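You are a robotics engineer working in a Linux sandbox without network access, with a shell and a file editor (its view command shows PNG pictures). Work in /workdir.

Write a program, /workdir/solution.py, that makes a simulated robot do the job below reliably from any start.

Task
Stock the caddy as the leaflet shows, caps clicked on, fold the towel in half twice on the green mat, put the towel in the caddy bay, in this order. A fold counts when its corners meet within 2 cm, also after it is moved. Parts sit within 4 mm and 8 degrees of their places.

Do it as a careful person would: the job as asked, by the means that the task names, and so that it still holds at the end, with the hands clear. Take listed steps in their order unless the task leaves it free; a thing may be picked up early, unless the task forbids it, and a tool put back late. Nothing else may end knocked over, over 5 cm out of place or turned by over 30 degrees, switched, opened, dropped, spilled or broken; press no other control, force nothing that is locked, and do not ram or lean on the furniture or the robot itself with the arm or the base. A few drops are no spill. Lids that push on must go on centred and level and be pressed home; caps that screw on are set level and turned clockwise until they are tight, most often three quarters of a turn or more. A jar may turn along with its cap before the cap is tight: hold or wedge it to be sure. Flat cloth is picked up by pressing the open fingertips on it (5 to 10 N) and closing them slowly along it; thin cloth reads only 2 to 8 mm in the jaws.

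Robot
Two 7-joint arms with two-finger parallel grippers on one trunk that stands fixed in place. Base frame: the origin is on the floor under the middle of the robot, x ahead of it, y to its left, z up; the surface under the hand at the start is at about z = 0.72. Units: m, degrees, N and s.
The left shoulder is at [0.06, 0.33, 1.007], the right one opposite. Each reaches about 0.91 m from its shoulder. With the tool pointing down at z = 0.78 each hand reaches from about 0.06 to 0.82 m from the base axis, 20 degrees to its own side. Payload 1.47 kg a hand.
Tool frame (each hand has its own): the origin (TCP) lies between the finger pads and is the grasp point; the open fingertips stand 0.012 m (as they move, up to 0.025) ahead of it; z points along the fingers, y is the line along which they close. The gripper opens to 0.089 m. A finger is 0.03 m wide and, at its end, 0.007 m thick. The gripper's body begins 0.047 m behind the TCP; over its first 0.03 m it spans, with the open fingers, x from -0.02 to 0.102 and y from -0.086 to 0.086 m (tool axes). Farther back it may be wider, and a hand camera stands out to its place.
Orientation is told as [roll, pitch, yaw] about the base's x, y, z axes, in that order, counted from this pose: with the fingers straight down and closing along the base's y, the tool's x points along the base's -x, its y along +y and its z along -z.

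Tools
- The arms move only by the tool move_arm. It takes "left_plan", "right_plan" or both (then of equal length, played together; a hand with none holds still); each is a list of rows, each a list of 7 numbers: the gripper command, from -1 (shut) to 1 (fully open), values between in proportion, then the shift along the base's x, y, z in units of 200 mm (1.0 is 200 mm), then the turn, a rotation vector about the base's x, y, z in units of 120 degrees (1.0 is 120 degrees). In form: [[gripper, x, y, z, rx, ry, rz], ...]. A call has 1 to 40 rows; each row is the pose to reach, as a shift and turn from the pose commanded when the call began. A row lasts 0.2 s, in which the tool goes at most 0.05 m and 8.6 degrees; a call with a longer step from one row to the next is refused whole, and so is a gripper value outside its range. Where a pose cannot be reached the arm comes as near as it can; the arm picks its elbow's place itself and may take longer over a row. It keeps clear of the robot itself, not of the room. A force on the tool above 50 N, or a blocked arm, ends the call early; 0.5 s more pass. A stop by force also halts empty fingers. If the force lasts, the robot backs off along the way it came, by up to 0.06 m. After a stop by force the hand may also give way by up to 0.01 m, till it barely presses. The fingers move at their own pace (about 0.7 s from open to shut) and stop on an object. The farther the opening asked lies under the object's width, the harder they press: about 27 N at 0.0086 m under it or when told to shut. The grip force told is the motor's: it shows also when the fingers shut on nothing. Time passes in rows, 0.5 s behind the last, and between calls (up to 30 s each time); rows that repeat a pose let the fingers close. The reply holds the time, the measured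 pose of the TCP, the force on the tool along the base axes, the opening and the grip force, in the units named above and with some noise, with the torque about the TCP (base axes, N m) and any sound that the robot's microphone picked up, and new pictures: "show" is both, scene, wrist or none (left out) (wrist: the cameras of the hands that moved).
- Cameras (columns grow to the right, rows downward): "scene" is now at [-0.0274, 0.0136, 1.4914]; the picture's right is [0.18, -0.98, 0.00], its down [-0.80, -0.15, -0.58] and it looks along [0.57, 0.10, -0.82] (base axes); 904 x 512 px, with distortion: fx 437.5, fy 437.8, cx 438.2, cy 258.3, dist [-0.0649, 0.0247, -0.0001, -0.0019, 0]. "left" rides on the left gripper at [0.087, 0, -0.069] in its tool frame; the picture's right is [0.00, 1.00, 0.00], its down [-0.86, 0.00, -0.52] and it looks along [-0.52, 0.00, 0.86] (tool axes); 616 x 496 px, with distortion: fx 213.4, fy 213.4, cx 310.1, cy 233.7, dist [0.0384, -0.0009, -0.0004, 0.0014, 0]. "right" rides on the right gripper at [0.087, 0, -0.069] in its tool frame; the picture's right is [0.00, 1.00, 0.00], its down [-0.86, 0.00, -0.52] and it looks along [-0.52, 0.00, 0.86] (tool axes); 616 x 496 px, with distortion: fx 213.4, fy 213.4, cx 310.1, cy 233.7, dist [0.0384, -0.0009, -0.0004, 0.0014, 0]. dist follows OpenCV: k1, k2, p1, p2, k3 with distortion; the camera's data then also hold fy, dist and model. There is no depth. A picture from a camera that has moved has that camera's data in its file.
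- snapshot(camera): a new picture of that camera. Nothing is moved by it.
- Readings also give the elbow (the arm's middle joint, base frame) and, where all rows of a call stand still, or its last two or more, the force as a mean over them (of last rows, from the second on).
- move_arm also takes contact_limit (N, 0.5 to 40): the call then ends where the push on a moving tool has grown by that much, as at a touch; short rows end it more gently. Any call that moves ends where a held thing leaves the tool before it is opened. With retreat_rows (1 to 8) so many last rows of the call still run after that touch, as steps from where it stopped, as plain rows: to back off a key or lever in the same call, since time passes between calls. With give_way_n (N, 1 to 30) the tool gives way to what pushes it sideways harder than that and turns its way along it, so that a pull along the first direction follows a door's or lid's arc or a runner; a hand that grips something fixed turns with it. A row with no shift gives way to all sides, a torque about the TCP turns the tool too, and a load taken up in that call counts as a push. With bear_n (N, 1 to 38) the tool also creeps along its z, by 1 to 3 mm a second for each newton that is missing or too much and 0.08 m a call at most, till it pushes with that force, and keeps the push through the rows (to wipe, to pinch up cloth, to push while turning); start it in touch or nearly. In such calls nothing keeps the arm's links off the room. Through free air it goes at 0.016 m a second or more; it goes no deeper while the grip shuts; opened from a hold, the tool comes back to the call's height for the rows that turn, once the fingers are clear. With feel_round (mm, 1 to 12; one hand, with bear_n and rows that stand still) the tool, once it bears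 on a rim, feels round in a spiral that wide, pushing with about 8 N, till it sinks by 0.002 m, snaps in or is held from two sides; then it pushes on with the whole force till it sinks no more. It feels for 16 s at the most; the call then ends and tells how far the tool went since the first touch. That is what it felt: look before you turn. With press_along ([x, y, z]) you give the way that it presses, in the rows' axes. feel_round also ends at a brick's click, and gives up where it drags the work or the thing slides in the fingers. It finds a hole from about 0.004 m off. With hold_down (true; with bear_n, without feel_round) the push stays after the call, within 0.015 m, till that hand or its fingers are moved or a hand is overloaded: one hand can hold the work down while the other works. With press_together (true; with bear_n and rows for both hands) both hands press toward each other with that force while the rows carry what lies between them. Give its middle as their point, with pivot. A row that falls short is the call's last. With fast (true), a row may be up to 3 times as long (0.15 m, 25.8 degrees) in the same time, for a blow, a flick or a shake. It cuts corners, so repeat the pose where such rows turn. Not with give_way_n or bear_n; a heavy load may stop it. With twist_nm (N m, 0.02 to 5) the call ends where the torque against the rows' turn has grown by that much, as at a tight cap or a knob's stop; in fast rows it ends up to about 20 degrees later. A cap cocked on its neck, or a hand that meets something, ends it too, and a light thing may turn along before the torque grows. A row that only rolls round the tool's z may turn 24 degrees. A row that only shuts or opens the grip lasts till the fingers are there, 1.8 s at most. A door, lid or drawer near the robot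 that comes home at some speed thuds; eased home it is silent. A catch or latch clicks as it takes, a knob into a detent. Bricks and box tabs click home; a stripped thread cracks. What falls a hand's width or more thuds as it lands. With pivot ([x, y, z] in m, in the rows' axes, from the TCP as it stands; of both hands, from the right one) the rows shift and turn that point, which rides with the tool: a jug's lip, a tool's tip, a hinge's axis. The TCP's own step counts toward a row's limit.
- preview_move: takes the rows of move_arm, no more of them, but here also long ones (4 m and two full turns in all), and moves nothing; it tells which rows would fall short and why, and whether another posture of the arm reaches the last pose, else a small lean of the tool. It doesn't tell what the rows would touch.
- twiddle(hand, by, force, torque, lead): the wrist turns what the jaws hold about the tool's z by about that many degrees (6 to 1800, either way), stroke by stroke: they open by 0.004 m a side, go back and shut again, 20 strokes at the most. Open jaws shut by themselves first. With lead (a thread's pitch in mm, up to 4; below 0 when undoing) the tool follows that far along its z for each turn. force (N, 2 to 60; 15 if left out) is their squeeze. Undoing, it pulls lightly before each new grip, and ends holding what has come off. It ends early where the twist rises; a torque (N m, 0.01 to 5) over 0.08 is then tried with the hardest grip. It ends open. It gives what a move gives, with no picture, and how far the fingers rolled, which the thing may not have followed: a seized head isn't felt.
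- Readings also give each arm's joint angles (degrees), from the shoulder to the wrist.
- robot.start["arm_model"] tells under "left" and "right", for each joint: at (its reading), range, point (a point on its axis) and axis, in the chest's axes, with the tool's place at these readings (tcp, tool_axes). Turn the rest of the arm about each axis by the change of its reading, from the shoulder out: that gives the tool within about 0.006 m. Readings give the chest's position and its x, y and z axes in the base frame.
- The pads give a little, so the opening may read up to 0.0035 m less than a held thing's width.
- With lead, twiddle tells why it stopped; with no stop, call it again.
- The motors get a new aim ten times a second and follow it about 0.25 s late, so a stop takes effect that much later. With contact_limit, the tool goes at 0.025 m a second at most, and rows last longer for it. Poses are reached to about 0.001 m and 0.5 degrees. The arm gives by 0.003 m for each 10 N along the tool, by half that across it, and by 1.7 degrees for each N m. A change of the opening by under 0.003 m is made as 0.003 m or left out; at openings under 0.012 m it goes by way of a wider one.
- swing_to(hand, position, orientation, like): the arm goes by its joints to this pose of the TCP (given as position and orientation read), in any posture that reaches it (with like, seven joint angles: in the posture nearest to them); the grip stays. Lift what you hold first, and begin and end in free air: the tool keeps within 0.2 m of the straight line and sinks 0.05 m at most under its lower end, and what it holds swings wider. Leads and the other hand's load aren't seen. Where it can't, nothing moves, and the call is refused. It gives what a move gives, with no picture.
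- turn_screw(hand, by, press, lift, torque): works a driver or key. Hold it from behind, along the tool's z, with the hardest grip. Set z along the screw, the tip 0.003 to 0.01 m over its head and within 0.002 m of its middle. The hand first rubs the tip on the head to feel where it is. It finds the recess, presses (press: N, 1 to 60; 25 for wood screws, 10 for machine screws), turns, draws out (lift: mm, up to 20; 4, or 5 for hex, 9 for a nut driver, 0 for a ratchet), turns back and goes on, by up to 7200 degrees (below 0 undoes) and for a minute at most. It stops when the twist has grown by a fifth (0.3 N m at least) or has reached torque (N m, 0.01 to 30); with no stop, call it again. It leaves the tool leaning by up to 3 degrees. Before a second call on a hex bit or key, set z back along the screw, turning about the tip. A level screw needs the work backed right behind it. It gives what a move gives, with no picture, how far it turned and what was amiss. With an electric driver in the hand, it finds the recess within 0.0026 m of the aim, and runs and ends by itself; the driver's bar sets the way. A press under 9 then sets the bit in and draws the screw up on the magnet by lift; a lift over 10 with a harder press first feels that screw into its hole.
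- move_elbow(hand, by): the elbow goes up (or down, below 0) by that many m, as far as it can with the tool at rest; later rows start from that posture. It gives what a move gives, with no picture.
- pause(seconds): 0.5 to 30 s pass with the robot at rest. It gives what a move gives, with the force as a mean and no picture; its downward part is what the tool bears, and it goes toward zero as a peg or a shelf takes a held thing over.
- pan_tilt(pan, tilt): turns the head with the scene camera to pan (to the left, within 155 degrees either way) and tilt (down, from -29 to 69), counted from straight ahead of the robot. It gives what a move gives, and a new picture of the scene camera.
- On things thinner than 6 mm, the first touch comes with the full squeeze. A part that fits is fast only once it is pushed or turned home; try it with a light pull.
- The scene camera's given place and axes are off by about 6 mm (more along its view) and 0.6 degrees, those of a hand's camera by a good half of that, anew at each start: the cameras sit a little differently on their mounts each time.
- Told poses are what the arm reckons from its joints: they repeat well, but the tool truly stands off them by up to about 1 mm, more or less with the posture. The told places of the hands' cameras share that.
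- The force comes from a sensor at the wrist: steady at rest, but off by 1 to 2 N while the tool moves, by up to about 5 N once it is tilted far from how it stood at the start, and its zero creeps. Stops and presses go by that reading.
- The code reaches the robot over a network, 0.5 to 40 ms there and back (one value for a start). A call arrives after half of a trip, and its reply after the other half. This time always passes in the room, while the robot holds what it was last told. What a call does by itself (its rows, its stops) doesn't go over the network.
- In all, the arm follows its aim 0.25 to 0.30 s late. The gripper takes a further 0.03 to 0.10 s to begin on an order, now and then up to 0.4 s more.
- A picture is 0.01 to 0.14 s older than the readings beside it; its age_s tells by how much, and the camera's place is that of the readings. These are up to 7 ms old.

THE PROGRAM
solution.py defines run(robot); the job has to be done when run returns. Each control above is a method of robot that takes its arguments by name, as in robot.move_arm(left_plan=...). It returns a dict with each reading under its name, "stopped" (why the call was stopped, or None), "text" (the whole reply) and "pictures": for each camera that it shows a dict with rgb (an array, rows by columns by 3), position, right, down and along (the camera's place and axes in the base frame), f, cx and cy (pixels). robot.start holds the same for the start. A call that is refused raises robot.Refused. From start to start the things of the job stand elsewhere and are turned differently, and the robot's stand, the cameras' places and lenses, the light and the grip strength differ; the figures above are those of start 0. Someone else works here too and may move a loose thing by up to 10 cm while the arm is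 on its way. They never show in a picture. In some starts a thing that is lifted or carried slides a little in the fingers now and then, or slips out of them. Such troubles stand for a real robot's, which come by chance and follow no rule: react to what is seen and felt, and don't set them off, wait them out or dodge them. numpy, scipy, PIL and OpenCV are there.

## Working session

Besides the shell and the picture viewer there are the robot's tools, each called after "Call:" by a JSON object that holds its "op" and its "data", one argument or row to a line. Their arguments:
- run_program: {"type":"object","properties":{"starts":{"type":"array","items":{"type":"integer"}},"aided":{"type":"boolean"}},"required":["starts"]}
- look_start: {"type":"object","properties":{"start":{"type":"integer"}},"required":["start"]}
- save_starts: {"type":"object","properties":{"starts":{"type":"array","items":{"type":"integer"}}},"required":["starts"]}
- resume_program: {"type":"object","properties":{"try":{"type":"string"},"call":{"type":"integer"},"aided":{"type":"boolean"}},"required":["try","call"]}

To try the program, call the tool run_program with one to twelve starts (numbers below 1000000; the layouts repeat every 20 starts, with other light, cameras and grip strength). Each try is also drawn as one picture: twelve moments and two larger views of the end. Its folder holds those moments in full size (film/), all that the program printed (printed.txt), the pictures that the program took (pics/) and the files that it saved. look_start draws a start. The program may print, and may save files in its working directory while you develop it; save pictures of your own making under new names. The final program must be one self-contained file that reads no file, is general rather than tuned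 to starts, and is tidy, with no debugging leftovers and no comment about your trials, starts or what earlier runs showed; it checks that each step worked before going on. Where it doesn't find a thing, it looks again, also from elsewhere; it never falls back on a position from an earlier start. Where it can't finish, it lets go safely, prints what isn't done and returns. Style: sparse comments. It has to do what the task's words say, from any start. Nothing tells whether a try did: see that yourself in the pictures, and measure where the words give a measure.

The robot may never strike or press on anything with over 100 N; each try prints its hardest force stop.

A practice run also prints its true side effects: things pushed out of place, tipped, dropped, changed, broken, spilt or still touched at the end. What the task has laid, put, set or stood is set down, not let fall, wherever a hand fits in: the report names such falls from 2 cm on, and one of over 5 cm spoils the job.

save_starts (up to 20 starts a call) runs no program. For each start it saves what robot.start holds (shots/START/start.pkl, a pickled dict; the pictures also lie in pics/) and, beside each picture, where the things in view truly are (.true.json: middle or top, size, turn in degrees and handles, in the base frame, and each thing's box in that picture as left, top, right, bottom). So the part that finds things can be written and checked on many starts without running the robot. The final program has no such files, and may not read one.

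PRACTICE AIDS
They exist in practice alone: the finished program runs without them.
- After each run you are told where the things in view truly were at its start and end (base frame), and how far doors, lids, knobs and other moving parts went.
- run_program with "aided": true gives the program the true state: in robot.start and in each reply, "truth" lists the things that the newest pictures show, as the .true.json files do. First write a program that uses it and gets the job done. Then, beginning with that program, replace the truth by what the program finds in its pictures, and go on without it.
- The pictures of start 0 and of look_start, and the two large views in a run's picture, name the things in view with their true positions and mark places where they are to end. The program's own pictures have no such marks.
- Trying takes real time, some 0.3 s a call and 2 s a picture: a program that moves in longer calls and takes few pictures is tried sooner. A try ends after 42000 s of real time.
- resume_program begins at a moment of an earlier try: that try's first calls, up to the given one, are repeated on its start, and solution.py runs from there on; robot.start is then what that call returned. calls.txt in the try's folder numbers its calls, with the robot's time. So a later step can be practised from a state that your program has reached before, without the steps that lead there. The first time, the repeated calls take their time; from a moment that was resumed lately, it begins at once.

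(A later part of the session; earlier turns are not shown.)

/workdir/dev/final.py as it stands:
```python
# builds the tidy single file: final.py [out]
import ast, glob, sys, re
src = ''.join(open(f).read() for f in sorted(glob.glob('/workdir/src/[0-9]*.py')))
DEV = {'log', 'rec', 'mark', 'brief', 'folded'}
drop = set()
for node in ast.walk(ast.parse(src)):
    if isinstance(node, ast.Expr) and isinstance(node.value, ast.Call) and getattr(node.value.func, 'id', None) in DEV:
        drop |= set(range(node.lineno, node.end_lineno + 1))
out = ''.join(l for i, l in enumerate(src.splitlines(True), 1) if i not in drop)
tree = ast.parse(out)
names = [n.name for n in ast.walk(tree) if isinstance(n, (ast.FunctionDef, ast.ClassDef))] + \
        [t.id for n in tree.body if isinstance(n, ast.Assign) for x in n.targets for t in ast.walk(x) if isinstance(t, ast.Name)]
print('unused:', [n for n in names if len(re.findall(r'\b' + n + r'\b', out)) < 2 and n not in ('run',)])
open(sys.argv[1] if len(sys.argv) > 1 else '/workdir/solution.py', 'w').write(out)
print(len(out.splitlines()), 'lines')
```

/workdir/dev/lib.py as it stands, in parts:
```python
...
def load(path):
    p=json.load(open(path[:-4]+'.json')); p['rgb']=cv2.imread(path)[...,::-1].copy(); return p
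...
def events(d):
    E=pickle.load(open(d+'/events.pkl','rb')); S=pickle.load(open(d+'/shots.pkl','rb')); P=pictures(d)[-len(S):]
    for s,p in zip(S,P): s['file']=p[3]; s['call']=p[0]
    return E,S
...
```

```bash
cd /workdir; cat dev/ev.py dev/e58.py; cat dev/common.py | head -80; for d in runs/058_start*; do echo == $d; grep -A12 "STEP.*stowed" $d/log.txt | cut -c1-220 | head -14; done
```

```text
EVENTS = []
mm = lambda v: (1000 * np.array(v)).round().astype(int).tolist()
def plies(c):
    return c[[TRUE['low'][1], TRUE['top'][1], TRUE['top'][0], TRUE['low'][0]]]
def rec(tag, **values):
    EVENTS.append(dict(tag=tag, t=TRUE.get('now'), c=own(), towel=TRUE.get('towel'), shot=len(SHOTS) - 1, order=(TRUE.get('low'), TRUE.get('top')), **values))
    pickle.dump(EVENTS, open('events.pkl', 'wb'))
    c = own()
    if c is None: return
    if tag == 'fold1':
        q = values['quad']; TRUE['top'], TRUE['low'] = ([int(np.linalg.norm(c[:, :2] - p, axis=1).argmin()) for p in q[k]] for k in ([0, 3], [1, 2]))
    if tag == 'even':
        log('   EVEN', TRUE['now'], 'seen', mm(values['shorts']), mm(values['aside']), 'true', mm((c[TRUE['low']] - c[TRUE['top']])[:, :2] @ turn2(values['axis'] - 90)), 'z', mm(c[TRUE['top'] + TRUE['low'], 2] - MAT))
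    if tag in ('square', 'bay'):
        p = plies(c); A = turn2(values['axis']); f = lambda q: mm((q - p[0, :2]) @ A)
        log('  ', tag.upper(), TRUE['now'], 'plies', f(p[1:, :2]), 'z', mm(p[:, 2] - MAT), 'max', mm(spatial.distance.pdist(p).max()), 'seen top', f(values['top']), 'corner', f(values['corner']), 'lowest', f(values['lowest']) if 'lowest' in values else '')
def mark(T, tag, cam='right', **values):
    a = T.arms
    for one in (('left', 'scene') if cam == 'both' else [cam] if cam else []): a.look(one)
    rec(tag, o=[a.opening(h) for h in HANDS], tips=[T.hands.tip(h) for h in HANDS], bearing=T.hands.bearing['left'], mat=(T.mat.xy, T.mat.yaw, T.brink), **values)
    c = own()
    if c is None: return
    p = plies(c); A = turn2(T.hands.bearing['left'][0] + 90); tip = T.hands.tip('left')
    if tag in ('round', 'shut', 'drawn', 'pulled', 'upright', 'lean'):
        log('  M', tag, a.reply['time_s'], 'o', a.opening('left'), 'from tip', mm(np.c_[(p[:, :2] - tip[:2]) @ A, p[:, 2] - tip[2]])[1:], 'K1 in', mm(T.brink - T.mat.local(p[0, :2])[1]),
            'goal err', mm((values['goal'] - p[0, :2]) @ A) if 'goal' in values else '', {k: round(float(v), 3) for k, v in values.items() if k in ('depth', 'grip', 'axis', 'lack')})
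    else:
        log('  M', tag, a.reply['time_s'], 'max', mm(spatial.distance.pdist(c).max()), 'plies', mm((p[1:, :2] - p[0, :2]) @ A), 'z', mm(p[:, 2] - MAT), 'K1-tip', mm(np.r_[(p[0, :2] - tip[:2]) @ A, p[0, 2] - tip[2]]), a.opening('left'))

T0 = [0]
_opp = Towel.opposite_corners
def _opposite(self, doubled):
    if self.arms.reply['time_s'] > 600: raise Failed('time')
    return _opp(self, doubled)
Towel.opposite_corners = _opposite
_trail = Towel.trail
def _trail2(self):
    if self.arms.reply['time_s'] > 680: raise Failed('time')
    return _trail(self)
Towel.trail = _trail2
_adv2 = Towel.advance
def _advance2(self):
    t = self.arms.reply['time_s']
    if t > {'loose': 720, 'strip': 760, 'packet': 830, 'stowed': 950, 'spoilt': 560}[self.stage]: raise Failed('time ' + self.stage)
    done = _adv2(self)
    if done:
        log('DONE', self.arms.reply['time_s']); folded(2); rec('done')
    return done
Towel.advance = _advance2
def _lenient(self, good, flaw):
    if not good: log('   FLAW', flaw)
    return True
Towel.passes = _lenient

def run(robot):
    a = Arms(robot); H = Hands(a)
    H.park('left')
    S = Stocker(a, H)
    try:
        S.stock()
    except Failed as e:
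        print('FAILED', e); log('FAILED', e)
    except Exception:
        log(traceback.format_exc()); print('CRASH in stock')
    log('STOCKED', a.reply['time_s'])
    stand_back(a, H)
    try:
        Towel(a, H, S.caddy, list(S.bodies.values())).stow()
    except Failed as e:
        log('FAILED', e)
    except Exception:
        log(traceback.format_exc()); print('CRASH in towel')
    a.look('scene'); log('END', a.reply['time_s']); folded(2)

import traceback, os
_advance = Towel.advance
STATES = []
def _adv(self):
    STATES.append(dict(t=self.arms.reply['time_s'], mat=[*self.mat.xy, self.mat.yaw, *(2 * self.mat.half)], caddy=[*self.caddy.xy, self.caddy.yaw],
                       fix={k: v.tolist() for k, v in self.arms.fix.items()}, stage=self.stage))
    pickle.dump(STATES, open('states.pkl', 'wb'))
    return _advance(self)
Towel.advance = _adv
def coin(n=2): return os.urandom(1)[0] % n
def towel_only(robot):
    a = Arms(robot); H = Hands(a)
    H.park('left')
    S = Stocker(a, H)
    S.survey()
    T = truth(robot.start); bodies = []
    for n, t in T.items():
        if n in NAMES: bodies.append(Body(NAMES[n], at(t['centre'], TABLE)))
    log('STOCKED', a.reply['time_s'])
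    a.move('right', at(a.aim['right'][0], 1.0), gap=FULL)
    H.park('right')
    try:
        Towel(a, H, S.caddy, bodies).stow()
    except Failed as e:
        log('FAILED', e)
    except Exception:
        log(traceback.format_exc()); print('CRASH in towel')
    a.look('scene'); log('END', a.reply['time_s']); folded(2)
== runs/058_start421
STEP 708.5 stowed
   true [[0.61, -0.165, 0.727], [0.62, -0.156, 0.733], [0.609, -0.154, 0.733], [0.607, -0.158, 0.726]] open 0.23 top 0.754 DIST [8, 8, 11, 13, 15, 15]
   quad [[0.759, 0.013], [0.615, -0.016], [0.619, -0.163], [0.767, -0.163]] sides [0.147 0.147 0.148 0.176] skew 0.013 gaps [0.015 0.016 0.002 0.004] filled 0.968
   SQUARE 715.0 plies [[-2, 7], [0, 11], [11, 8]] z [5, 4, 11, 11] max 15 seen top [10, 11] corner [-2, -3] lowest [-2, -3]
   press 721.5 {'right': (np.float64(1.2), [0.3, 2.0, 5.2])}
   SQUARE 723.7 plies [[-4, 4], [-1, 8], [10, 3]] z [4, 4, 12, 12] max 16 seen top [11, 5] corner [-3, -3] lowest [-3, -3]
   press 730.3 {'right': (np.float64(0.6), [1.2, 1.8, 5.2])}
   SQUARE 732.5 plies [[-6, 1], [-5, 4], [4, -1]] z [4, 4, 15, 15] max 15 seen top [4, 5] corner [-7, -1] lowest [-7, -1]
DONE 732.5
   true [[0.599, -0.173, 0.726], [0.603, -0.174, 0.737], [0.594, -0.169, 0.737], [0.593, -0.173, 0.726]] open 0.23 top 0.754 DIST [6, 10, 12, 12, 13, 15]
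END 739.1
   true [[0.599, -0.173, 0.726], [0.603, -0.174, 0.737], [0.594, -0.169, 0.737], [0.593, -0.173, 0.726]] open 0.23 top 0.754 DIST [6, 10, 12, 12, 13, 15]
== runs/058_start426
== runs/058_start427
STEP 684.0 stowed
   true [[0.624, -0.199, 0.726], [0.627, -0.195, 0.732], [0.62, -0.191, 0.729], [0.62, -0.197, 0.727]] open 0.25 top 0.755 DIST [5, 6, 8, 9, 9, 9]
   quad [[0.766, -0.024], [0.623, -0.024], [0.623, -0.199], [0.766, -0.199]] sides [0.143 0.175 0.143 0.175] skew 0.000 gaps [0.001 0.014 0.005 0.001] filled 1.050
   SQUARE 690.3 plies [[-4, 2], [-4, 8], [3, 4]] z [4, 5, 7, 10] max 9 seen top [4, 5] corner [-4, -1] lowest [-4, -1]
DONE 690.3
   true [[0.624, -0.199, 0.726], [0.627, -0.195, 0.732], [0.62, -0.191, 0.729], [0.62, -0.197, 0.727]] open 0.25 top 0.755 DIST [5, 6, 8, 9, 9, 9]
END 696.8
   true [[0.624, -0.199, 0.726], [0.627, -0.195, 0.732], [0.62, -0.191, 0.729], [0.62, -0.197, 0.727]] open 0.25 top 0.755 DIST [5, 6, 8, 9, 9, 9]
== runs/058_start428
STEP 656.2 stowed
   true [[0.568, -0.186, 0.726], [0.575, -0.184, 0.737], [0.564, -0.176, 0.735], [0.561, -0.175, 0.726]] open 0.24 top 0.754 DIST [10, 13, 13, 14, 14, 20]
   quad [[0.704, -0.018], [0.556, -0.018], [0.565, -0.189], [0.712, -0.176]] sides [0.149 0.172 0.148 0.159] skew 0.002 gaps [0.018 0.01  0.009 0.001] filled 1.019
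   SQUARE 662.6 plies [[-7, 11], [-4, 10], [7, 2]] z [4, 4, 13, 15] max 20 seen top [8, 2] corner [-7, -1] lowest [-7, -1]
   press 668.6 {'right': (np.float64(-0.2), [1.4, 0.1, 5.0])}
   SQUARE 670.9 plies [[-5, 12], [-4, 11], [7, 2]] z [4, 4, 13, 14] max 19 seen top [8, 2] corner [-6, 0] lowest [-6, 0]
   press 677.0 {'right': (np.float64(-0.1), [1.5, 0.1, 5.4])}
   SQUARE 678.7 plies [[-5, 12], [-3, 10], [7, 1]] z [4, 4, 12, 14] max 20 seen top [7, 1] corner [-5, -1] lowest [-5, -1]
DONE 678.7
   true [[0.543, -0.187, 0.726], [0.55, -0.186, 0.736], [0.54, -0.177, 0.734], [0.537, -0.175, 0.726]] open 0.24 top 0.754 DIST [9, 12, 13, 13, 14, 20]
END 685.1
   true [[0.543, -0.187, 0.726], [0.55, -0.186, 0.736], [0.54, -0.177, 0.734], [0.537, -0.175, 0.726]] open 0.24 top 0.754 DIST [9, 12, 13, 13, 14, 20]
== runs/058_start429
== runs/058_start432
STEP 711.1 stowed
   true [[0.591, -0.231, 0.734], [0.821, -0.081, 0.755], [0.584, -0.214, 0.754], [0.6, -0.224, 0.733]] open 0.24 top 0.781 DIST [11, 27, 28, 264, 272, 275]
FAILED time spoilt
END 711.1
   true [[0.591, -0.231, 0.734], [0.821, -0.081, 0.755], [0.584, -0.214, 0.754], [0.6, -0.224, 0.733]] open 0.24 top 0.781 DIST [11, 27, 28, 264, 272, 275]
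== runs/058_start433
STEP 700.6 stowed
   true [[0.559, -0.157, 0.728], [0.567, -0.152, 0.734], [0.559, -0.147, 0.732], [0.556, -0.149, 0.727]] open 0.24 top 0.761 DIST [6, 9, 10, 11, 11, 13]
   quad [[0.729, -0.023], [0.592, 0.019], [0.56, -0.156], [0.703, -0.176]] sides [0.144 0.178 0.145 0.156] skew 0.010 gaps [0.005 0.014 0.005 0.001] filled 1.028
   SQUARE 707.9 plies [[-5, 7], [-2, 10], [7, 7]] z [6, 5, 10, 12] max 13 seen top [8, 7] corner [-6, 0] lowest [-6, 0]
   press 714.5 {'right': (np.float64(0.0), [1.5, -0.5, 4.9])}
   SQUARE 716.9 plies [[-3, 6], [-2, 9], [7, 6]] z [6, 5, 10, 11] max 12 seen top [8, 6] corner [-6, -1] lowest [-6, -1]
   press 723.5 {'right': (np.float64(-0.1), [1.8, 0.0, 5.0])}
   SQUARE 726.0 plies [[-3, 6], [-1, 9], [8, 6]] z [6, 5, 10, 11] max 13 seen top [9, 6] corner [-5, -1] lowest [-5, -1]
DONE 726.0
   true [[0.533, -0.159, 0.728], [0.542, -0.155, 0.733], [0.534, -0.15, 0.732], [0.531, -0.152, 0.727]] open 0.25 top 0.76 DIST [6, 7, 9, 10, 11, 13]
END 732.9
   true [[0.533, -0.159, 0.728], [0.542, -0.155, 0.733], [0.534, -0.15, 0.732], [0.531, -0.152, 0.727]] open 0.25 top 0.76 DIST [6, 7, 9, 10, 11, 13]
== runs/058_start434
STEP 692.8 stowed
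   true [[0.627, -0.329, 0.727], [0.632, -0.322, 0.734], [0.624, -0.317, 0.733], [0.623, -0.322, 0.727]] open 0.25 top 0.753 DIST [8, 8, 9, 11, 11, 14]
   quad [[0.777, -0.164], [0.638, -0.164], [0.627, -0.327], [0.773, -0.337]] sides [0.139 0.164 0.146 0.173] skew 0.003 gaps [0.003 0.019 0.004 0.002] filled 1.027
   SQUARE 698.9 plies [[-4, 7], [-3, 12], [5, 7]] z [5, 5, 11, 12] max 14 seen top [6, 7] corner [-4, -1] lowest [-4, -1]
DONE 698.9
   true [[0.627, -0.329, 0.727], [0.632, -0.322, 0.734], [0.624, -0.317, 0.733], [0.623, -0.322, 0.727]] open 0.25 top 0.753 DIST [8, 8, 9, 11, 11, 14]
END 705.0
   true [[0.627, -0.329, 0.727], [0.632, -0.322, 0.734], [0.624, -0.317, 0.733], [0.623, -0.322, 0.727]] open 0.25 top 0.753 DIST [8, 8, 9, 11, 11, 14]
== runs/058_start435
STEP 703.9 stowed
   true [[0.578, -0.148, 0.728], [0.582, -0.128, 0.733], [0.574, -0.135, 0.73], [0.573, -0.141, 0.729]] open 0.24 top 0.762 DIST [6, 9, 11, 14, 16, 21]
   quad [[0.714, 0.034], [0.57, 0.005], [0.585, -0.142], [0.731, -0.142]] sides [0.147 0.147 0.146 0.177] skew 0.000 gaps [0.013 0.009 0.001 0.01 ] filled 0.969
   SQUARE 710.4 plies [[-4, 7], [-3, 13], [6, 20]] z [6, 7, 8, 11] max 21 seen top [4, 9] corner [-3, -5] lowest [-3, -5]
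   press 717.0 {'right': (np.float64(0.5), [0.6, 2.1, 5.1])}
   SQUARE 719.3 plies [[-5, 1], [-3, 6], [6, 9]] z [5, 7, 8, 12] max 14 seen top [6, 2] corner [-5, -6] lowest [-5, -6]
DONE 719.3
   true [[0.577, -0.153, 0.727], [0.582, -0.143, 0.734], [0.573, -0.147, 0.73], [0.572, -0.152, 0.729]] open 0.25 top 0.753 DIST [5, 5, 8, 11, 13, 14]
END 726.0
   true [[0.577, -0.153, 0.727], [0.582, -0.143, 0.734], [0.573, -0.147, 0.73], [0.572, -0.152, 0.729]] open 0.25 top 0.753 DIST [5, 5, 8, 11, 13, 14]
== runs/058_start436
STEP 662.7 stowed
   true [[0.578, -0.187, 0.733], [0.583, -0.194, 0.728], [0.585, -0.204, 0.73], [0.586, -0.19, 0.737]] open 0.25 top 0.766 DIST [9, 10, 10, 10, 16, 19]
   quad [[0.728, -0.029], [0.584, -0.028], [0.584, -0.201], [0.725, -0.201]] sides [0.144 0.173 0.141 0.172] skew 0.001 gaps [0.016 0.007 0.005 0.001] filled 1.027
   SQUARE 669.7 plies [[-2, 10], [-7, 17], [1, 14]] z [8, 6, 11, 15] max 19 seen top [1, 14] corner [-7, 0] lowest [-7, 0]
   press 676.8 {'right': (np.float64(0.0), [0.3, 0.8, 4.6])}
   SQUARE 679.0 plies [[-2, 9], [-7, 16], [2, 12]] z [8, 6, 10, 13] max 18 seen top [1, 12] corner [-7, -1] lowest [-7, -1]
   press 685.4 {'right': (np.float64(0.1), [-0.2, 1.3, 4.5])}
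   SQUARE 687.2 plies [[-5, 2], [-9, 9], [-1, 5]] z [8, 9, 11, 13] max 13 seen top [-2, 5] corner [-10, 0] lowest [-10, 0]
DONE 687.2
   true [[0.57, -0.206, 0.733], [0.574, -0.213, 0.731], [0.579, -0.215, 0.73], [0.578, -0.21, 0.735]] open 0.25 top 0.761 DIST [5, 6, 7, 8, 9, 13]
END 693.6
   true [[0.57, -0.206, 0.733], [0.574, -0.213, 0.731], [0.579, -0.215, 0.73], [0.578, -0.21, 0.735]] open 0.25 top 0.761 DIST [5, 6, 7, 8, 9, 13]
== runs/058_start438
STEP 675.5 stowed
   true [[0.562, -0.164, 0.73], [0.568, -0.16, 0.733], [0.56, -0.152, 0.73], [0.558, -0.154, 0.728]] open 0.25 top 0.753 DIST [3, 8, 11, 12, 12, 13]
   quad [[0.707, 0.026], [0.563, 0.016], [0.563, -0.162], [0.707, -0.157]] sides [0.144 0.178 0.144 0.183] skew 0.011 gaps [0.009 0.013 0.006 0.001] filled 1.027
   SQUARE 681.9 plies [[-3, 10], [-1, 12], [6, 4]] z [8, 6, 8, 11] max 13 seen top [7, 5] corner [-3, -1] lowest [-3, -1]
DONE 681.9
   true [[0.562, -0.164, 0.73], [0.568, -0.16, 0.733], [0.56, -0.152, 0.73], [0.558, -0.154, 0.728]] open 0.25 top 0.753 DIST [3, 8, 11, 12, 12, 13]
END 689.2
   true [[0.562, -0.164, 0.73], [0.568, -0.16, 0.733], [0.56, -0.152, 0.73], [0.558, -0.154, 0.728]] open 0.25 top 0.753 DIST [3, 8, 11, 12, 12, 13]
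== runs/058_start439
STEP 772.3 stowed
   true [[0.578, -0.27, 0.729], [0.583, -0.266, 0.732], [0.577, -0.26, 0.732], [0.576, -0.264, 0.731]] open 0.25 top 0.763 DIST [4, 7, 7, 7, 8, 10]
   quad [[0.709, -0.09], [0.58, -0.09], [0.581, -0.266], [0.726, -0.261]] sides [0.129 0.176 0.145 0.172] skew 0.007 gaps [0.004 0.011 0.004 0.002] filled 1.033
   SQUARE 778.5 plies [[-2, 6], [-1, 10], [5, 4]] z [7, 9, 10, 10] max 10 seen top [6, 4] corner [-1, 0] lowest [-1, 0]
DONE 778.5
   true [[0.578, -0.27, 0.729], [0.583, -0.266, 0.732], [0.577, -0.26, 0.732], [0.576, -0.264, 0.731]] open 0.25 top 0.763 DIST [4, 7, 7, 7, 8, 10]
END 784.8
   true [[0.578, -0.27, 0.729], [0.583, -0.266, 0.732], [0.577, -0.26, 0.732], [0.576, -0.264, 0.731]] open 0.25 top 0.763 DIST [4, 7, 7, 7, 8, 10]
```

```bash
cd /workdir; python3 dev/final.py tmp/final.py; python3 -m pyflakes tmp/final.py 2>&1 | head; cat dev/mock4.py; cat tmp/mock2b.py; sed -n 1,200p src/40_mat.py | sed -n 95,187p; cat src/50_cloth.py | head -5
```

```text
unused: []
2094 lines
python3.13: No module named pyflakes
# crash test of the towel loop in solution.py with the kinematic robot and synthetic outlines
import sys,os,pickle,numpy as np
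src=open('/workdir/dev/harness.py').read()
os.makedirs('/workdir/tmp/mock',exist_ok=True); os.chdir('/workdir/tmp/mock'); open('log.txt','w')
exec(compile(open('/workdir/solution.py').read(),'solution.py','exec'))
S=pickle.load(open('/workdir/shots/2/start.pkl','rb')); L=pickle.load(open('/workdir/tmp/layouts.pkl','rb')); k=int(sys.argv[1])
exec(src[src.index('class Robot'):src.index('WHERE={}')])
class R(Robot):
    def snapshot(s,camera): return {'pictures':{camera:S['pictures'][camera]},'truth':[dict(name='towel',own_corners=[[.5,.4,.723],[.5,.41,.724],[.51,.4,.725],[.5,.4,.73]],lies_open=.3,top_z=.74)]}
r=R(); A=Arms(r); H=Hands(A); caddy=Caddy(*L[k]['caddy'])
for h in HANDS: H.park(h)
T=Towel(A,H,caddy,stocked(caddy)); m=Mat(*L[k]['mat'],0,.46,.40); T.unmoved=lambda o:None
def survey(): T.mat=m
T.survey=survey; FLAT=[0]
def outline():
    A.look('scene'); sc=m.world([-.115,.085])
    if T.stage=='strip': FLAT[0]=0; r.taut=[]; return rect(sc,(.3,.18),CREASE)
    r.taut=[.43,.25]
    if BAYED[0] and T.stage!='loose':
        if T.stage=='spoilt': BAYED[0]=0
        return rect(caddy.world(BAY),(.15,.18 if np.random.rand()<.5 else .1),0)
    if T.stage in ('packet','spoilt'): return rect(sc+.075*toward(CREASE),(.15,.18),CREASE)
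    if FLAT[0]: r.taut=[.26]; return rect(m.world([-.165,.045])+.15*toward(SPREAD),(.36,.3),SPREAD)
    return rect(m.xy,(.2,.2),30)
T.outline=outline; BAYED=[0]
def carry(*a):
    Towel.carry(T,*a); BAYED[0]=1
T.carry=carry
def feel():
    Towel.feel_edge(T); T.brink=.2125
T.feel_edge=feel
yellow0=yellow_map
def yellow_map(view): return yellow0(view)*(np.random.rand()<.3)+(np.random.rand()<.2)
top_corner0=top_corner
def top_corner(view,c,o,k):
    top_corner0(view,c,o,k); return c-np.random.rand()*.012*toward(o)*(np.random.rand()<.8)
opening0=A.opening
A.opening=lambda h: .004 if opening0(h)<.004 and sys._getframe(1).f_code.co_name=='clamp' and np.random.rand()<.7 else opening0(h)
def towel_in(view,centre,half,cell,z=0):
    if half==0.045: return wedge(centre,LAST)
    if half==0.1: return wedge(centre,42)
    if half==0.07:
        o=rect(centre,(.05,.05),0); o.corner=lambda outward,w:centre; return o
    if half==0.04: return rect(m.world([-.165,.045])+.15*toward(SPREAD),(.36,.3),SPREAD)
    if half==0.25: return wedge(m.world([-.225,-.2])+.1*toward(42),42)
    FLAT[0]=1; c=(H.tip('right')[:2]+H.tip('left')[:2])/2+.21*toward(DIAGONAL+90)
    return Outline(np.vstack([wedge(c+s*.04*toward(DIAGONAL),DIAGONAL-90-5*s).points for s in (-1,1)]),.002,np.array([0,0,.77]))
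def scoop(hand,tip,skew=0):
    globals()['LAST']=tip[1]; Towel.scoop(T,hand,tip,skew)
T.scoop=scoop; seam=lambda *a: np.random.rand()
try: T.stow()
except Failed as e: print('FAILED',e)
print(r.r['time_s']); print(''.join(l[:120].rstrip()+'\n' for l in open('log.txt') if l.startswith(('STEP','MISS','   M','   BAY','   !!'))))
# runs solution.py's stocking blind with ideal kinematics and ideal sight, to catch crashes
import sys,glob,json,pickle,numpy as np,os
from scipy.spatial.transform import Rotation as Rot
src=open('/workdir/dev/mock.py').read()
k=int(sys.argv[1]); G={}; exec(compile(open('/workdir/solution.py').read(),'solution.py','exec'),G)
exec(src[src.index('class Robot'):src.index("os.chdir")].replace("        s.pics=","        #").replace("        s.shots=","        #"))
Robot.snapshot=lambda s,camera:{'pictures':{camera:s.start['pictures'][camera]}}
T={}
for f in glob.glob(f'/workdir/shots/{k}/pics/*.true.json'): T.update({t['name']:t for t in json.load(open(f))['things']})
S=G['Stocker']; c=T['cleaning caddy']
G['TRUE'].update({G['NAMES'].get(n,n):dict(t,t=0) for n,t in T.items()})
def survey(s): s.caddy=G['Caddy'](*c['centre'][:2],c['yaw']+90); s.hands.enter('right',[.5,-.2,.98],0)
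def find(s): s.bodies.update({G['NAMES'][n]:G['Body'](G['NAMES'][n],G['at'](t['centre'],.72)) for n,t in T.items() if n in G['NAMES'] and G['NAMES'][n] not in s.placed})
def inspect(s,g): s.bodies[g.name]=g; return True
def push(s,l): s.arms.snaps+=1
S.survey,S.find_parts,S.confirm,S.inspect,S.push=survey,find,lambda s,b,r:b,inspect,push
G['Towel'].stow=lambda s:None
os.chdir('/workdir/tmp'); open('log.txt','w')
G['run'](Robot())
    return Outline(grid[largest_patch(ndimage.binary_opening(mask))][:, :2], cell, view.pos - z * UP)


class Outline:
    """The points of a level that the towel covers, as seen from eye (with its height over that level)."""

    def __init__(self, points, cell, eye):
        if len(points) * cell ** 2 < 2e-4:
            raise Missed('the towel is not where it was')
        self.points, self.cell, self.eye = points, cell, eye
        self.area = len(points) * cell ** 2

    def near(self, point, radius):
        return self.points[np.linalg.norm(self.points - point, axis=1) < radius]

    def angle(self, tip):
        """The angle that the cloth fills round a point."""
        return 360 * len(self.near(tip, 0.04)) * self.cell ** 2 / (math.pi * 0.04 ** 2)

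    def tip(self, inward):
        """The outermost point against a compass direction, and the direction in which the cloth lies from it."""
        points = self.points
        for _ in range(2):
            depth = points @ toward(inward)
            tip = points[depth < depth.min() + 0.004].mean(0)
            tip += toward(inward) * (depth.min() - tip @ toward(inward))
            points = self.near(tip, 0.045)
            inward += np.clip(wrap(heading(points.mean(0) - tip) - inward), -20, 20) if len(points) else 0
        return tip, inward

    def corner(self, outward, window):
        """The corner of the box round the last stretch of cloth toward a compass direction."""
        axes = turn2(outward - 45)
        coords = self.points @ axes
        return axes @ coords[(coords > coords[coords.sum(1).argmax()] - window).all(1)].max(0)

    def quad(self, axis, thick):
        """The figure of four straight edges that fits a towel so thick, lying roughly along a compass direction."""
        axis += (cv2.minAreaRect(self.points.astype(np.float32))[2] - axis + 45) % 90 - 45
        lines = []
        for normal in (axis + turn for turn in (0, 90, 180, 270)):
            out, along = (self.points @ turn2(normal)).T
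            bins = np.linspace(*(along.min() + np.ptp(along) * np.array([0.12, 0.88])), 13)
            rim = [out[(along >= a) & (along < b)].max(initial=out.min()) for a, b in zip(bins, bins[1:])]
            slope, offset = stats.siegelslopes(rim, (bins[1:] + bins[:-1]) / 2)
            offset -= thick * max(0, offset + slope * bins[6] - self.eye[:2] @ toward(normal)) / self.eye[2]
            lines.append((*(toward(normal) - np.clip(slope, -0.5, 0.5) * toward(normal + 90)),
                          offset + (slope - np.clip(slope, -0.5, 0.5)) * bins[6]))
        return Quad(np.array([np.linalg.solve(both[:, :2], both[:, 2]) for both in np.stack([lines, np.roll(lines, -1, 0)], 1)]), self)


class Quad:
    """Corners in the order front left, back left, back right, front right; the front is along the axis."""

    def __init__(self, corners, outline):
        self.corners, self.outline = corners, outline
        self.sides = np.linalg.norm(corners - np.roll(corners, -1, 0), axis=1)
        self.front, self.back = corners[[0, 3]], corners[[1, 2]]
        self.axis = heading(self.front.mean(0) - self.back.mean(0))
        self.gaps = np.array([np.linalg.norm(outline.points - corner, axis=1).min() for corner in corners])

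    def fits(self, lengths, widths, most_skew, most_gap, most_filled=1.1):
        """Whether it is a rectangle with its sides in these ranges, filled to its corners."""
        skew = np.ptp(np.linalg.norm(self.corners[:2] - self.corners[2:], axis=1))
        filled = self.outline.area / max(cv2.contourArea(self.corners.astype(np.float32)), 1e-6)
        log('   quad', self.corners.round(3).tolist(), 'sides', self.sides.round(3), 'skew %.3f' % skew, 'gaps', self.gaps.round(3), 'filled %.3f' % filled)
        return (all(low < side < high for side, (low, high) in zip(self.sides, (lengths, widths) * 2))
                and skew < most_skew and self.gaps.max() < most_gap and 0.94 < filled < most_filled)


def seam(view, centre, direction):
    """How plainly an edge that lies on more cloth runs in about a compass direction near a point."""
    grey, yellow, best = np.log(view.rgb[..., :2].astype(np.float32).mean(2) + 6), yellow_map(view), 0.0
    for angle in direction + np.arange(-18, 19, 2):
        grid = lifted(centre + level_grid((0, 0), 0.11, 0.0015, 0)[..., :2] @ turn2(angle).T, MAT + 0.003)
        inside = ndimage.minimum_filter(view.sample(yellow, grid) > 0.5, (41, 11), mode='constant')
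        shade = ndimage.uniform_filter1d(view.sample(grey, grid), 41, axis=0)
        best = max(best, (np.minimum(np.roll(shade, 2, 1), np.roll(shade, -2, 1)) - shade)[inside].max(initial=0))
    return best


def top_corner(view, corner, outward, least):
    """The top layer's corner, given the outline's; its edges throw thin shadows, of at least some contrast, on the layers below."""
    grey, yellow = np.log(view.rgb[..., :2].astype(np.float32).mean(2) + 6), yellow_map(view)
    depths, runs, slopes = np.arange(-0.012, 0.046, 0.0005), np.linspace(-0.016, 0.016, 45), np.linspace(-0.3, 0.3, 31)
    across, top = (depths[:, None] + slopes[:, None, None] * runs)[..., None], corner.copy()
    for turn in (-45, 45):
        grid = lifted(corner - across * toward(outward + turn) - (0.028 + runs[:, None]) * toward(outward - turn), MAT + 0.004)
        shade, inside = view.sample(grey, grid), ndimage.minimum_filter1d(view.sample(yellow, grid) > 0.5, 7, axis=1)
        steps = (np.tanh(10 * (np.roll(shade, -2, 1) - np.roll(shade, 1, 1))) * inside).mean(2)[:, :-2]
        seams = np.argwhere((steps == ndimage.maximum_filter(steps, (2 * len(slopes), 9))) & (steps > least))
        top -= max([0, *(depths[j] - 0.024 * slopes[i] for i, j in seams)]) * toward(outward + turn)
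    return top


# ---------------------------------------------------------------- fingertip moves

TIP = 0.025
```

```bash
cd /workdir/dev; cat > t90.py <<'E'
import pickle,glob,numpy as np
from scipy import spatial
for d in sorted(glob.glob('../runs/05[5678]_start*')):
    try: ev=pickle.load(open(d+'/events.pkl','rb'))
    except Exception as e: continue
    for i,e in enumerate(ev):
        if e['tag']=='turned':
            s=ev[i-1]; c,t=s['seen']
            j=max(k for k in range(i) if ev[k]['tag']=='hanging'); 
            k0=max(k for k in range(j) if ev[k]['tag']=='square')
            cr=[round(1000*x['o'][0],1) for x in ev[k0:j] if x['tag']=='shut']
            nxt=next((k for k in range(i,len(ev)) if ev[k]['tag']=='kclamp'),None)
            kc=[round(1000*x['o'][0],1) for x in ev[i:nxt] if x['tag']=='shut'] if nxt else None
            rel=next((x for x in ev[i:] if x['tag']=='released'),None)
            f=lambda x: round(1000*spatial.distance.pdist(x['c']).max()) if x and x['c'] is not None else None
            print(d[8:],'before',f(ev[k0]),'crease',cr,'turned true',f(e),'seen',round(1000*np.linalg.norm(c-t)),'K',kc,'released',f(rel),'end',f(ev[-1]))
E
python3 t90.py
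```

```text
055_start360 before 12 crease [3.2] turned true 22 seen 5 K [5.6] released 15 end 15
055_start370 before 8 crease [4.1] turned true 27 seen 9 K [4.8] released 37 end 37
055_start371 before 16 crease [6.5] turned true 29 seen 6 K [5.7] released 20 end 20
055_start377 before 14 crease [4.0] turned true 15 seen 9 K [5.3] released 16 end 16
057_start400 before 14 crease [4.8] turned true 12 seen 5 K [5.8] released 15 end 15
057_start402 before 16 crease [8.0, 6.4] turned true 19 seen 4 K [3.9] released 22 end 18
057_start403 before 7 crease [7.1] turned true 16 seen 5 K [6.1] released 13 end 13
057_start405 before 14 crease [4.5] turned true 14 seen 9 K [4.5] released 15 end 15
057_start409 before 13 crease [9.1, 7.5, 6.8] turned true 39 seen 0 K [4.4] released 24 end 21
057_start411 before 20 crease [4.8] turned true 22 seen 5 K [5.6] released 13 end 13
057_start414 before 10 crease [6.4] turned true 22 seen 10 K [5.6] released 25 end 21
057_start417 before 13 crease [11.7, 4.3] turned true 18 seen 9 K [5.5] released 20 end 16
058_start421 before 9 crease [10.8, 10.8, 9.2] turned true 15 seen 4 K [4.4] released 15 end 15
058_start427 before 7 crease [7.2] turned true 14 seen 6 K [6.0] released 9 end 9
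058_start428 before 10 crease [3.6] turned true 25 seen 5 K [4.4] released 20 end 20
058_start432 before 21 crease [12.2, 12.2, 10.9] turned true 54 seen 11 K [5.1] released 275 end 275
058_start433 before 11 crease [5.0] turned true 17 seen 6 K [4.3] released 13 end 13
058_start434 before 5 crease [4.3] turned true 17 seen 7 K [4.3] released 14 end 14
058_start435 before 10 crease [4.8] turned true 13 seen 7 K [4.5] released 21 end 14
058_start436 before 16 crease [4.6] turned true 21 seen 9 K [5.6] released 19 end 13
058_start438 before 8 crease [4.8] turned true 15 seen 6 K [4.5] released 13 end 13
058_start439 before 6 crease [7.3] turned true 12 seen 6 K [5.5] released 10 end 10
```

```bash
cd /workdir; for s in 426 429; do echo == $s; sed -n '/STOCKED/,$p' runs/058_start$s/log.txt | cut -c1-200; done
```

```text
== 426
STOCKED 302.4
mat [0.66  0.149] -0.19 [0.4576 0.3977] {'scene': [-0.001, -0.0025, 0.0009, 0.002, -0.0014, 0.0085], 'left': [0.0001, 0.0029, -0.002, -0.0004, -0.0039, -0.0009], 'right': [0.0002, -0.0001, -0.0025, 0.
brink 338.9 0.0128 [-0.3  1.2  0.2] stopped in row 8 (left hand): the force on the tool changed by as much as was asked; the commanded pose now lies on the row's line, as far along as the tool got
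STEP 346.4 loose
   true [[0.65, 0.141, 0.723], [0.716, 0.068, 0.752], [0.704, 0.002, 0.723], [0.507, 0.107, 0.723]] open 0.29 top 0.779 DIST [73, 103, 147, 149, 215, 223]
   quad [[0.736, 0.168], [0.529, 0.178], [0.508, 0.033], [0.695, -0.026]] sides [0.207 0.146 0.195 0.198] skew 0.002 gaps [0.019 0.042 0.019 0.025] filled 0.922
  scoop left [0.574 0.174] -60 from [0.577 0.173] true corner 0 at 83 z 0.723
   pinch 362.8 {'left': 0.0048}
  tail 0.218 33 true corner 2 at 10 z 0.723
  scoop left [0.67  0.131] 39 from [0.685 0.139] true corner 2 at 7 z 0.723
   !! 388.4 ['stopped in row 2 (left hand): the held thing left the tool; the commanded pose is now the measured one'] [[52, 54, -37, 94, 12, 30, 59]]
   pinch 391.3 {'left': 0.0027}
  tail 0.419 31 true corner 0 at 9 z 0.737
  scoop right [0.508 0.017] 34 from [0.518 0.022] true corner 0 at 4 z 0.737
   !! 415.1 ['stopped in row 2 (right hand): the held thing left the tool; the commanded pose is now the measured one'] [[36, 34, 1, 122, -8, 0, 6]]
   pinch 417.8 {'right': 0.0024}
   span 0.438 [0.0024, 0.0024]
  seams {'left': 41, 'right': 50} right ['true corner 1 at 3 z 0.723', 'true corner 3 at 4 z 0.723']
  scoop right [0.538 0.191] 16 from [0.54  0.194] true corner 3 at 1 z 0.723
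   pinch 450.3 {'right': 0.0027}
   span 0.205 [0.0027, 0.0027]
   press 470.9 {'left': (np.float64(-2.3), [1.0, 6.6, 3.5]), 'right': (np.float64(-5.6), [-0.5, -6.0, 4.5])}
   press 478.6 {'left': (np.float64(-1.7), [0.1, 0.7, 3.6]), 'right': (np.float64(-2.2), [0.2, -0.6, 4.1])}
STEP 486.0 loose
   true [[0.765, 0.002, 0.723], [0.756, 0.124, 0.724], [0.488, 0.31, 0.724], [0.443, 0.08, 0.724]] open 0.68 top 0.754 DIST [122, 234, 316, 326, 331, 414]
   quad [[0.808, 0.203], [0.512, 0.291], [0.43, 0.075], [0.769, -0.004]] sides [0.309 0.231 0.348 0.21 ] skew 0.007 gaps [0.006 0.001 0.018 0.01 ] filled 0.996
  scoop left [0.492 0.313] -54 from [0.494 0.311] true corner 2 at 5 z 0.724
   pinch 502.1 {'left': 0.0024}
  tail 0.408 36 true corner 0 at 6 z 0.723
  scoop left [0.525 0.026] 34 from [0.529 0.027] true corner 0 at 3 z 0.723
   pinch 530.9 {'left': 0.0024}
  tail 0.399 44 true corner 2 at 8 z 0.742
  scoop right [0.547 0.007] 42 from [0.556 0.012] true corner 2 at 14 z 0.742
   pinch 560.6 {'right': 0.0036}
   span 0.416 [0.0024, 0.004]
  seams {'left': 51, 'right': 39} left ['true corner 3 at 8 z 0.737', 'true corner 1 at 10 z 0.735']
  scoop left [0.566 0.094] 31 from [0.571 0.102] true corner 3 at 12 z 0.737
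   pinch 589.1 {'left': 0.0024}
   span 0.202 [0.0024, 0.0036]
   press 608.3 {'left': (np.float64(-2.1), [0.6, 6.5, 3.2]), 'right': (np.float64(-5.9), [-1.4, -7.1, 3.7])}
   press 616.7 {'left': (np.float64(-0.5), [0.4, -0.4, 4.0]), 'right': (np.float64(-3.6), [0.7, -0.8, 3.8])}
STEP 625.0 loose
   true [[0.805, 0.321, 0.723], [0.557, 0.313, 0.723], [0.419, 0.103, 0.741], [0.499, 0.32, 0.735]] open 0.51 top 0.743 DIST [60, 231, 248, 252, 306, 444]
   quad [[0.69, 0.375], [0.457, 0.286], [0.457, 0.086], [0.816, 0.28]] sides [0.249 0.2   0.408 0.158] skew 0.012 gaps [0.03  0.035 0.005 0.016] filled 0.979
  scoop left [0.415 0.1  ] 31 from [0.426 0.104] true corner 2 at 5 z 0.741
   pinch 645.2 {'left': 0.004}
FAILED time
END 645.2
   true [[0.805, 0.321, 0.723], [0.557, 0.313, 0.723], [0.411, 0.111, 0.755], [0.498, 0.32, 0.735]] open 0.49 top 0.758 DIST [61, 227, 248, 251, 307, 448]
== 429
STOCKED 286.9
mat [0.5606 0.2509] 0.17 [0.4612 0.4013] {'scene': [-0.0002, -0.0033, -0.0138, 0.0036, 0.0046, 0.0106], 'left': [0.0033, -0.0002, -0.0016, -0.0023, 0.0, 0.0013], 'right': [0.0007, -0.0005, 0.004, 0.00
brink 323.0 0.0105 [-0.1  3.1  0.1] stopped in row 10 (left hand): the force on the tool changed by as much as was asked; the commanded pose now lies on the row's line, as far along as the tool got
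STEP 329.5 loose
   true [[0.581, 0.255, 0.723], [0.578, 0.144, 0.744], [0.582, 0.116, 0.725], [0.492, 0.307, 0.79]] open 0.21 top 0.82 DIST [34, 113, 123, 139, 190, 221]
   quad [[0.651, 0.25], [0.496, 0.394], [0.49, 0.19], [0.561, 0.089]] sides [0.211 0.204 0.124 0.184] skew 0.140 gaps [0.001 0.083 0.008 0.029] filled 0.829
  scoop left [0.52  0.305] -42 from [0.563 0.334] true corner 3 at 28 z 0.79
  scoop left [0.481 0.294] -11 from [0.52  0.305] true corner 3 at 27 z 0.794
  scoop left [0.46  0.261] 14 from [0.481 0.294] true corner 3 at 18 z 0.783
   pinch 346.9 {'left': 0.006}
  tail 0.197 47 true corner 1 at 7 z 0.723
  scoop left [0.606 0.248] 45 from [0.609 0.25 ] true corner 1 at 8 z 0.723
   pinch 378.7 {'left': 0.0107}
  tail 0.387 32 true corner 2 at 5 z 0.724
  scoop right [0.476 0.108] 33 from [0.478 0.111] true corner 2 at 1 z 0.724
   pinch 411.2 {'right': 0.0035}
   span 0.397 [0.0032, 0.0035]
  seams {'left': 7, 'right': 10} right ['true corner 3 at 3 z 0.723', 'true corner 1 at 95 z 0.723']
  scoop right [0.456 0.279] -13 from [0.457 0.267] true corner 1 at 85 z 0.723
   pinch 437.9 {'right': 0.0025}
   span 0.222 [0.0032, 0.0025]
   press 458.5 {'left': (np.float64(-4.1), [-1.1, 0.9, 5.7]), 'right': (np.float64(-4.5), [-0.9, 0.5, 2.9])}
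   press 466.8 {'left': (np.float64(-2.7), [0.4, 0.6, 4.4]), 'right': (np.float64(-2.6), [-0.8, 0.0, 4.5])}
STEP 476.1 loose
   true [[0.457, 0.363, 0.726], [0.569, 0.385, 0.738], [0.604, 0.087, 0.723], [0.399, 0.11, 0.723]] open 0.7 top 0.747 DIST [115, 206, 260, 300, 313, 324]
   quad [[0.605, 0.375], [0.407, 0.416], [0.311, 0.154], [0.619, 0.07]] sides [0.202 0.279 0.319 0.305] skew 0.037 gaps [0.009 0.003 0.025 0.015] filled 0.981
  scoop left [0.399 0.409] -52 from [0.407 0.412] true corner 0 at 73 z 0.726
   pinch 491.1 {'left': 0.0035}
  tail 0.366 39 true corner 2 at 9 z 0.723
  scoop left [0.421 0.198] 29 from [0.431 0.194] true corner 2 at 3 z 0.723
   !! 516.0 ['stopped in row 2 (left hand): the held thing left the tool; the commanded pose is now the measured one'] [[-21, 16, 40, 146, -85, 28, 126]]
   pinch 519.0 {'left': 0.008}
  tail 0.413 42 true corner 0 at 7 z 0.726
  scoop right [0.482 0.067] 40 from [0.489 0.07 ] true corner 0 at 1 z 0.726
   pinch 546.9 {'right': 0.0027}
   span 0.429 [0.0035, 0.0027]
  seams {'left': 11, 'right': 32} right ['true corner 1 at 4 z 0.74', 'true corner 3 at 12 z 0.735']
  scoop right [0.453 0.304] 6 from [0.463 0.309] true corner 3 at 12 z 0.735
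   pinch 576.1 {'right': 0.0015}
   span 0.208 [0.0035, 0.002]
   press 598.3 {'left': (np.float64(-4.6), [3.8, 6.6, 4.2]), 'right': (np.float64(-4.8), [-5.0, -5.7, 3.9])}
   press 606.5 {'left': (np.float64(-1.9), [-0.3, 0.2, 7.2]), 'right': (np.float64(-2.3), [-0.4, 0.0, 4.3])}
STEP 614.9 loose
   true [[0.622, 0.033, 0.73], [0.432, 0.162, 0.732], [0.398, 0.404, 0.723], [0.64, 0.354, 0.723]] open 0.77 top 0.746 DIST [230, 245, 247, 283, 322, 433]
   quad [[0.666, 0.37], [0.388, 0.415], [0.368, 0.179], [0.628, 0.011]] sides [0.281 0.237 0.31  0.362] skew 0.117 gaps [0.017 0.007 0.003 0.031] filled 0.966
  scoop left [0.381 0.403] -44 from [0.383 0.401] true corner 2 at 17 z 0.723
   pinch 629.7 {'left': 0.0025}
FAILED time
END 629.7
   true [[0.622, 0.033, 0.73], [0.432, 0.162, 0.732], [0.392, 0.397, 0.761], [0.636, 0.36, 0.723]] open 0.75 top 0.762 DIST [230, 240, 250, 284, 327, 432]
```

```bash
cd /workdir; for d in runs/05[5678]_start*; do echo -n "${d:5} "; grep -A4 "seams" $d/log.txt | grep "span" | awk '{printf "%s ", $2}'; echo; done | grep " 0"; ls runs/058_start426; grep -n "contact_limit.: 1.5\|contact_limit=1.5\|1\.5" runs/058_start426/calls.txt | cut -c1-300 | head; sed -n 1,5p runs/058_start426/calls.txt | cut -c1-300; cat dev/dbg.py | head -70
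```

```text
055_start360 0.24 
055_start362 0.234 
055_start363 0.23 
055_start364 0.232 0.228 
055_start365 0.24 
055_start370 0.237 
055_start371 0.236 
055_start375 0.226 
055_start377 0.232 
055_start378 0.227 
056_start380 0.24 0.223 0.205 0.189 
056_start382 0.234 0.223 
056_start383 0.24 
056_start384 0.23 0.243 
056_start385 0.235 0.233 
056_start386 0.229 
056_start389 0.178 0.232 0.248 
056_start390 0.235 0.223 0.245 
056_start391 0.228 0.229 
056_start394 0.237 
056_start395 0.234 0.228 0.234 0.238 
056_start397 0.226 0.225 0.217 0.225 
057_start400 0.239 
057_start402 0.228 
057_start403 0.237 
057_start404 0.245 
057_start405 0.237 
057_start409 0.237 
057_start410 0.23 
057_start411 0.237 
057_start414 0.232 
057_start417 0.23 
058_start421 0.242 
058_start426 0.205 0.202 
058_start427 0.248 
058_start428 0.231 
058_start429 0.222 0.208 
058_start432 0.233 
058_start433 0.236 
058_start434 0.236 
058_start435 0.238 
058_start436 0.239 
058_start438 0.236 
058_start439 0.227 
calls.txt
events.pkl
film
film.png
log.txt
pics
printed.txt
shots.pkl
solution.py
states.pkl
95:95 161.5 s move_arm
137:137 231.5 s move_arm
159:159 271.5 s move_arm
270:270 481.5 s move_arm
331:331 601.5 s move_arm
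1 2.8 s swing_to
2 6.0 s swing_to
3 6.1 s snapshot
4 9.9 s swing_to
5 11.6 s move_arm

# ---- dev only
import pickle, time
def note(a, h, tag=''):
    r = a.reply
    keep = [l[:170] for l in r['text'].split('\n') if not l.startswith(('left_', 'right_', 'chest', 'head', 'time', 'left joints', 'right joints', 'stopped in row'))]
    log(tag, "t", r['time_s'], f"{r[h + '_position']} {r[h + '_orientation']} F{r[h + '_force']} o{r[h + '_opening']} g{r[h + '_grip_force']} q{[round(v) for v in r[h + '_joint angles']]}", 'STOP' if r['stopped'] else '', keep or '')
def truth(r):
    return {t['name']: t for t in r.get('truth', [])}
def tw(r):
    t = truth(r).get('towel')
    if t:
        c = np.array(t['own_corners'])
        log("   towel", t['own_corners'], 'open', t['lies_open'], 'top', t['top_z'], 'sides', np.round(np.linalg.norm(c - np.roll(c, 1, 0), axis=1), 3))
        return c
def brief(a, h, tag):
    r = a.reply
    log(f"{tag} {h[0]} t{r['time_s']} z{r[h+'_position'][2]} F{r[h+'_force']} o{r[h+'_opening']} g{r[h+'_grip_force']}", [l[:110] for l in r['text'].split('\n') if not l.startswith(('left_', 'right_', 'chest', 'head', 'time', 'left joints', 'right joints', 'stops so'))] or '')
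def park(a, h):
    a.swing(h, np.array([0.3, a.chain[h].side * 0.55, 1.05]), attitude(180))
def corners(a, cam='scene'):
    return tw(a.robot.snapshot(camera=cam))
MODEL = {'left': {'at': [31.41, -6.32, -2.9, 120.87, -0.37, 65.41, -151.31], 'range': [[-175.0, 175.0], [-116.0, 118.0], [-175.0, 175.0], [-3.0, 181.0], [-175.0, 175.0], [-95.0, 178.0], [-175.0, 175.0]], 'point': [[0.06, 0.33, 0.0], [0.06, 0.33, 0.0], [0.0325, 0.3468, 0.2912], [0.0783, 0.3219, 0.297], [0.3801, 0.1574, 0.2251], [0.3801, 0.1574, 0.2251], [0.4469, 0.1209, 0.1281]], 'axis': [[0.0, 0.0, -1.0], [0.5212, 0.8534, 0.0], [0.0939, -0.0573, -0.9939], [0.4777, 0.8785, -0.0056], [-0.7979, 0.4365, 0.4157], [0.48, 0.8773, 0.0002], [-0.0005, 0.0, 1.0]], 'slides': [False, False, False, False, False, False, False], 'tcp': [0.4469, 0.1209, -0.0217], 'tool_axes': [[-1.0, 0.0, -0.0005], [0.0, 1.0, 0.0], [0.0005, 0.0, -1.0]]}, 'right': {'at': [80.16, -31.32, -48.12, 124.14, -23.24, 78.9, -138.75], 'range': [[-175.0, 175.0], [-116.0, 118.0], [-175.0, 175.0], [-3.0, 181.0], [-175.0, 175.0], [-95.0, 178.0], [-175.0, 175.0]], 'point': [[0.06, -0.33, 0.0], [0.06, -0.33, 0.0], [0.034, -0.4801, 0.2503], [0.0776, -0.4573, 0.2685], [0.3607, -0.2496, 0.2726], [0.3607, -0.2496, 0.2726], [0.4179, -0.1995, 0.1756]], 'axis': [[0.0, 0.0, 1.0], [-0.9853, 0.171, 0.0], [-0.0889, -0.5122, 0.8543], [-0.5489, 0.7408, 0.3871], [0.7378, 0.6471, -0.1922], [-0.6594, 0.7518, -0.0002], [0.0003, 0.0, -1.0]], 'slides': [False, False, False, False, False, False, False], 'tcp': [0.4179, -0.1995, 0.0258], 'tool_axes': [[-1.0, -0.0001, -0.0003], [-0.0001, 1.0, 0.0], [0.0003, 0.0, -1.0]]}}
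LOG = []
def log(*args):
    with open('log.txt', 'a') as f: print(*args, file=f)
def resumed(robot):
    robot.start.setdefault('arm_model', MODEL)
    a = Arms(robot)
    for h in HANDS:
        a.gap[h] = 0 if a.opening(h) < 0.012 else a.opening(h)
    return a
def hands_resumed(a):
    H = Hands(a)
    for h in HANDS:
        r = a.aim[h][1]; nose = wrap(split(r)[1] + 180)
        f = lambda v: (r.inv() * lean(v[2], v[0] + 90) * attitude(v[0] + 180, v[1])).as_rotvec()
        H.bearing[h] = tuple(optimize.least_squares(f, [nose, 0, 0]).x.round(1))
    return H

_play = Arms.play
def _logged(self, ways, **options):
    ok = _play(self, ways, **options)
    if not ok and 'as much as was asked' not in self.reply['text'] or 'thud' in self.reply['text']: log('   !!', self.reply['time_s'], [l[:200] for l in self.reply['text'].split('\n') if not l.startswith(('left_', 'right_', 'chest', 'head', 'time', 'left joints', 'right joints', 'stops so'))], [[round(v) for v in self.reply[h + '_joint angles']] for h in ways])
    return ok
Arms.play = _logged
_swing = Arms.swing
def _swung(self, hand, pos, rot):
    ok = _swing(self, hand, pos, rot)
    if not ok: log('   !! swing failed', hand, np.round(pos, 3), rot.as_euler('xyz', degrees=True).round())
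    return ok
Arms.swing = _swung

NAMES={'air duster can':'can','wipes pot':'pot','blue spray bottle':'blue bottle','green spray bottle':'green bottle','swab tube':'swab tube','keyboard brush':'brush','label remover bottle':'remover','blue spray cap':'blue cap','green spray cap':'green cap','red spray cap':'red cap','teal pot lid':'lid'}
TRUE = {}
SHOTS = []
def _look(self, camera):
    r = dict(self.robot.snapshot(camera=camera), time_s=self.reply.get('time_s', 0))
    for n, t in truth(r).items():
        n = NAMES.get(n, n); old = TRUE.get(n)
        if old and 'centre' in t and n != 'towel' and np.linalg.norm(np.subtract(t['centre'], old['centre'])) > 0.004 and n != TRUE.get('held'):
            log('  ## MOVED', n, old['centre'], '->', t['centre'], 'tilt', t.get('tilt'), 'yaw', old['yaw'], t['yaw'], 'between', old['t'], r['time_s'])
        TRUE[n] = dict(t, t=r['time_s'])
    TRUE['now'] = r['time_s']
    p = r['pictures'][camera]
    SHOTS.append(dict(camera=camera, t=r['time_s'], fix=self.fix[camera].copy(), truth=truth(r), gap=self.opening(camera) if camera in HANDS else None,
                      pose={h: (self.pose(h)[0], self.pose(h)[1].as_matrix()) for h in HANDS}))
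    pickle.dump(SHOTS, open('shots.pkl', 'wb'))
    return View(p, self.fix[camera], self.opening(camera) if camera in HANDS else None)
Arms.look = _look
```

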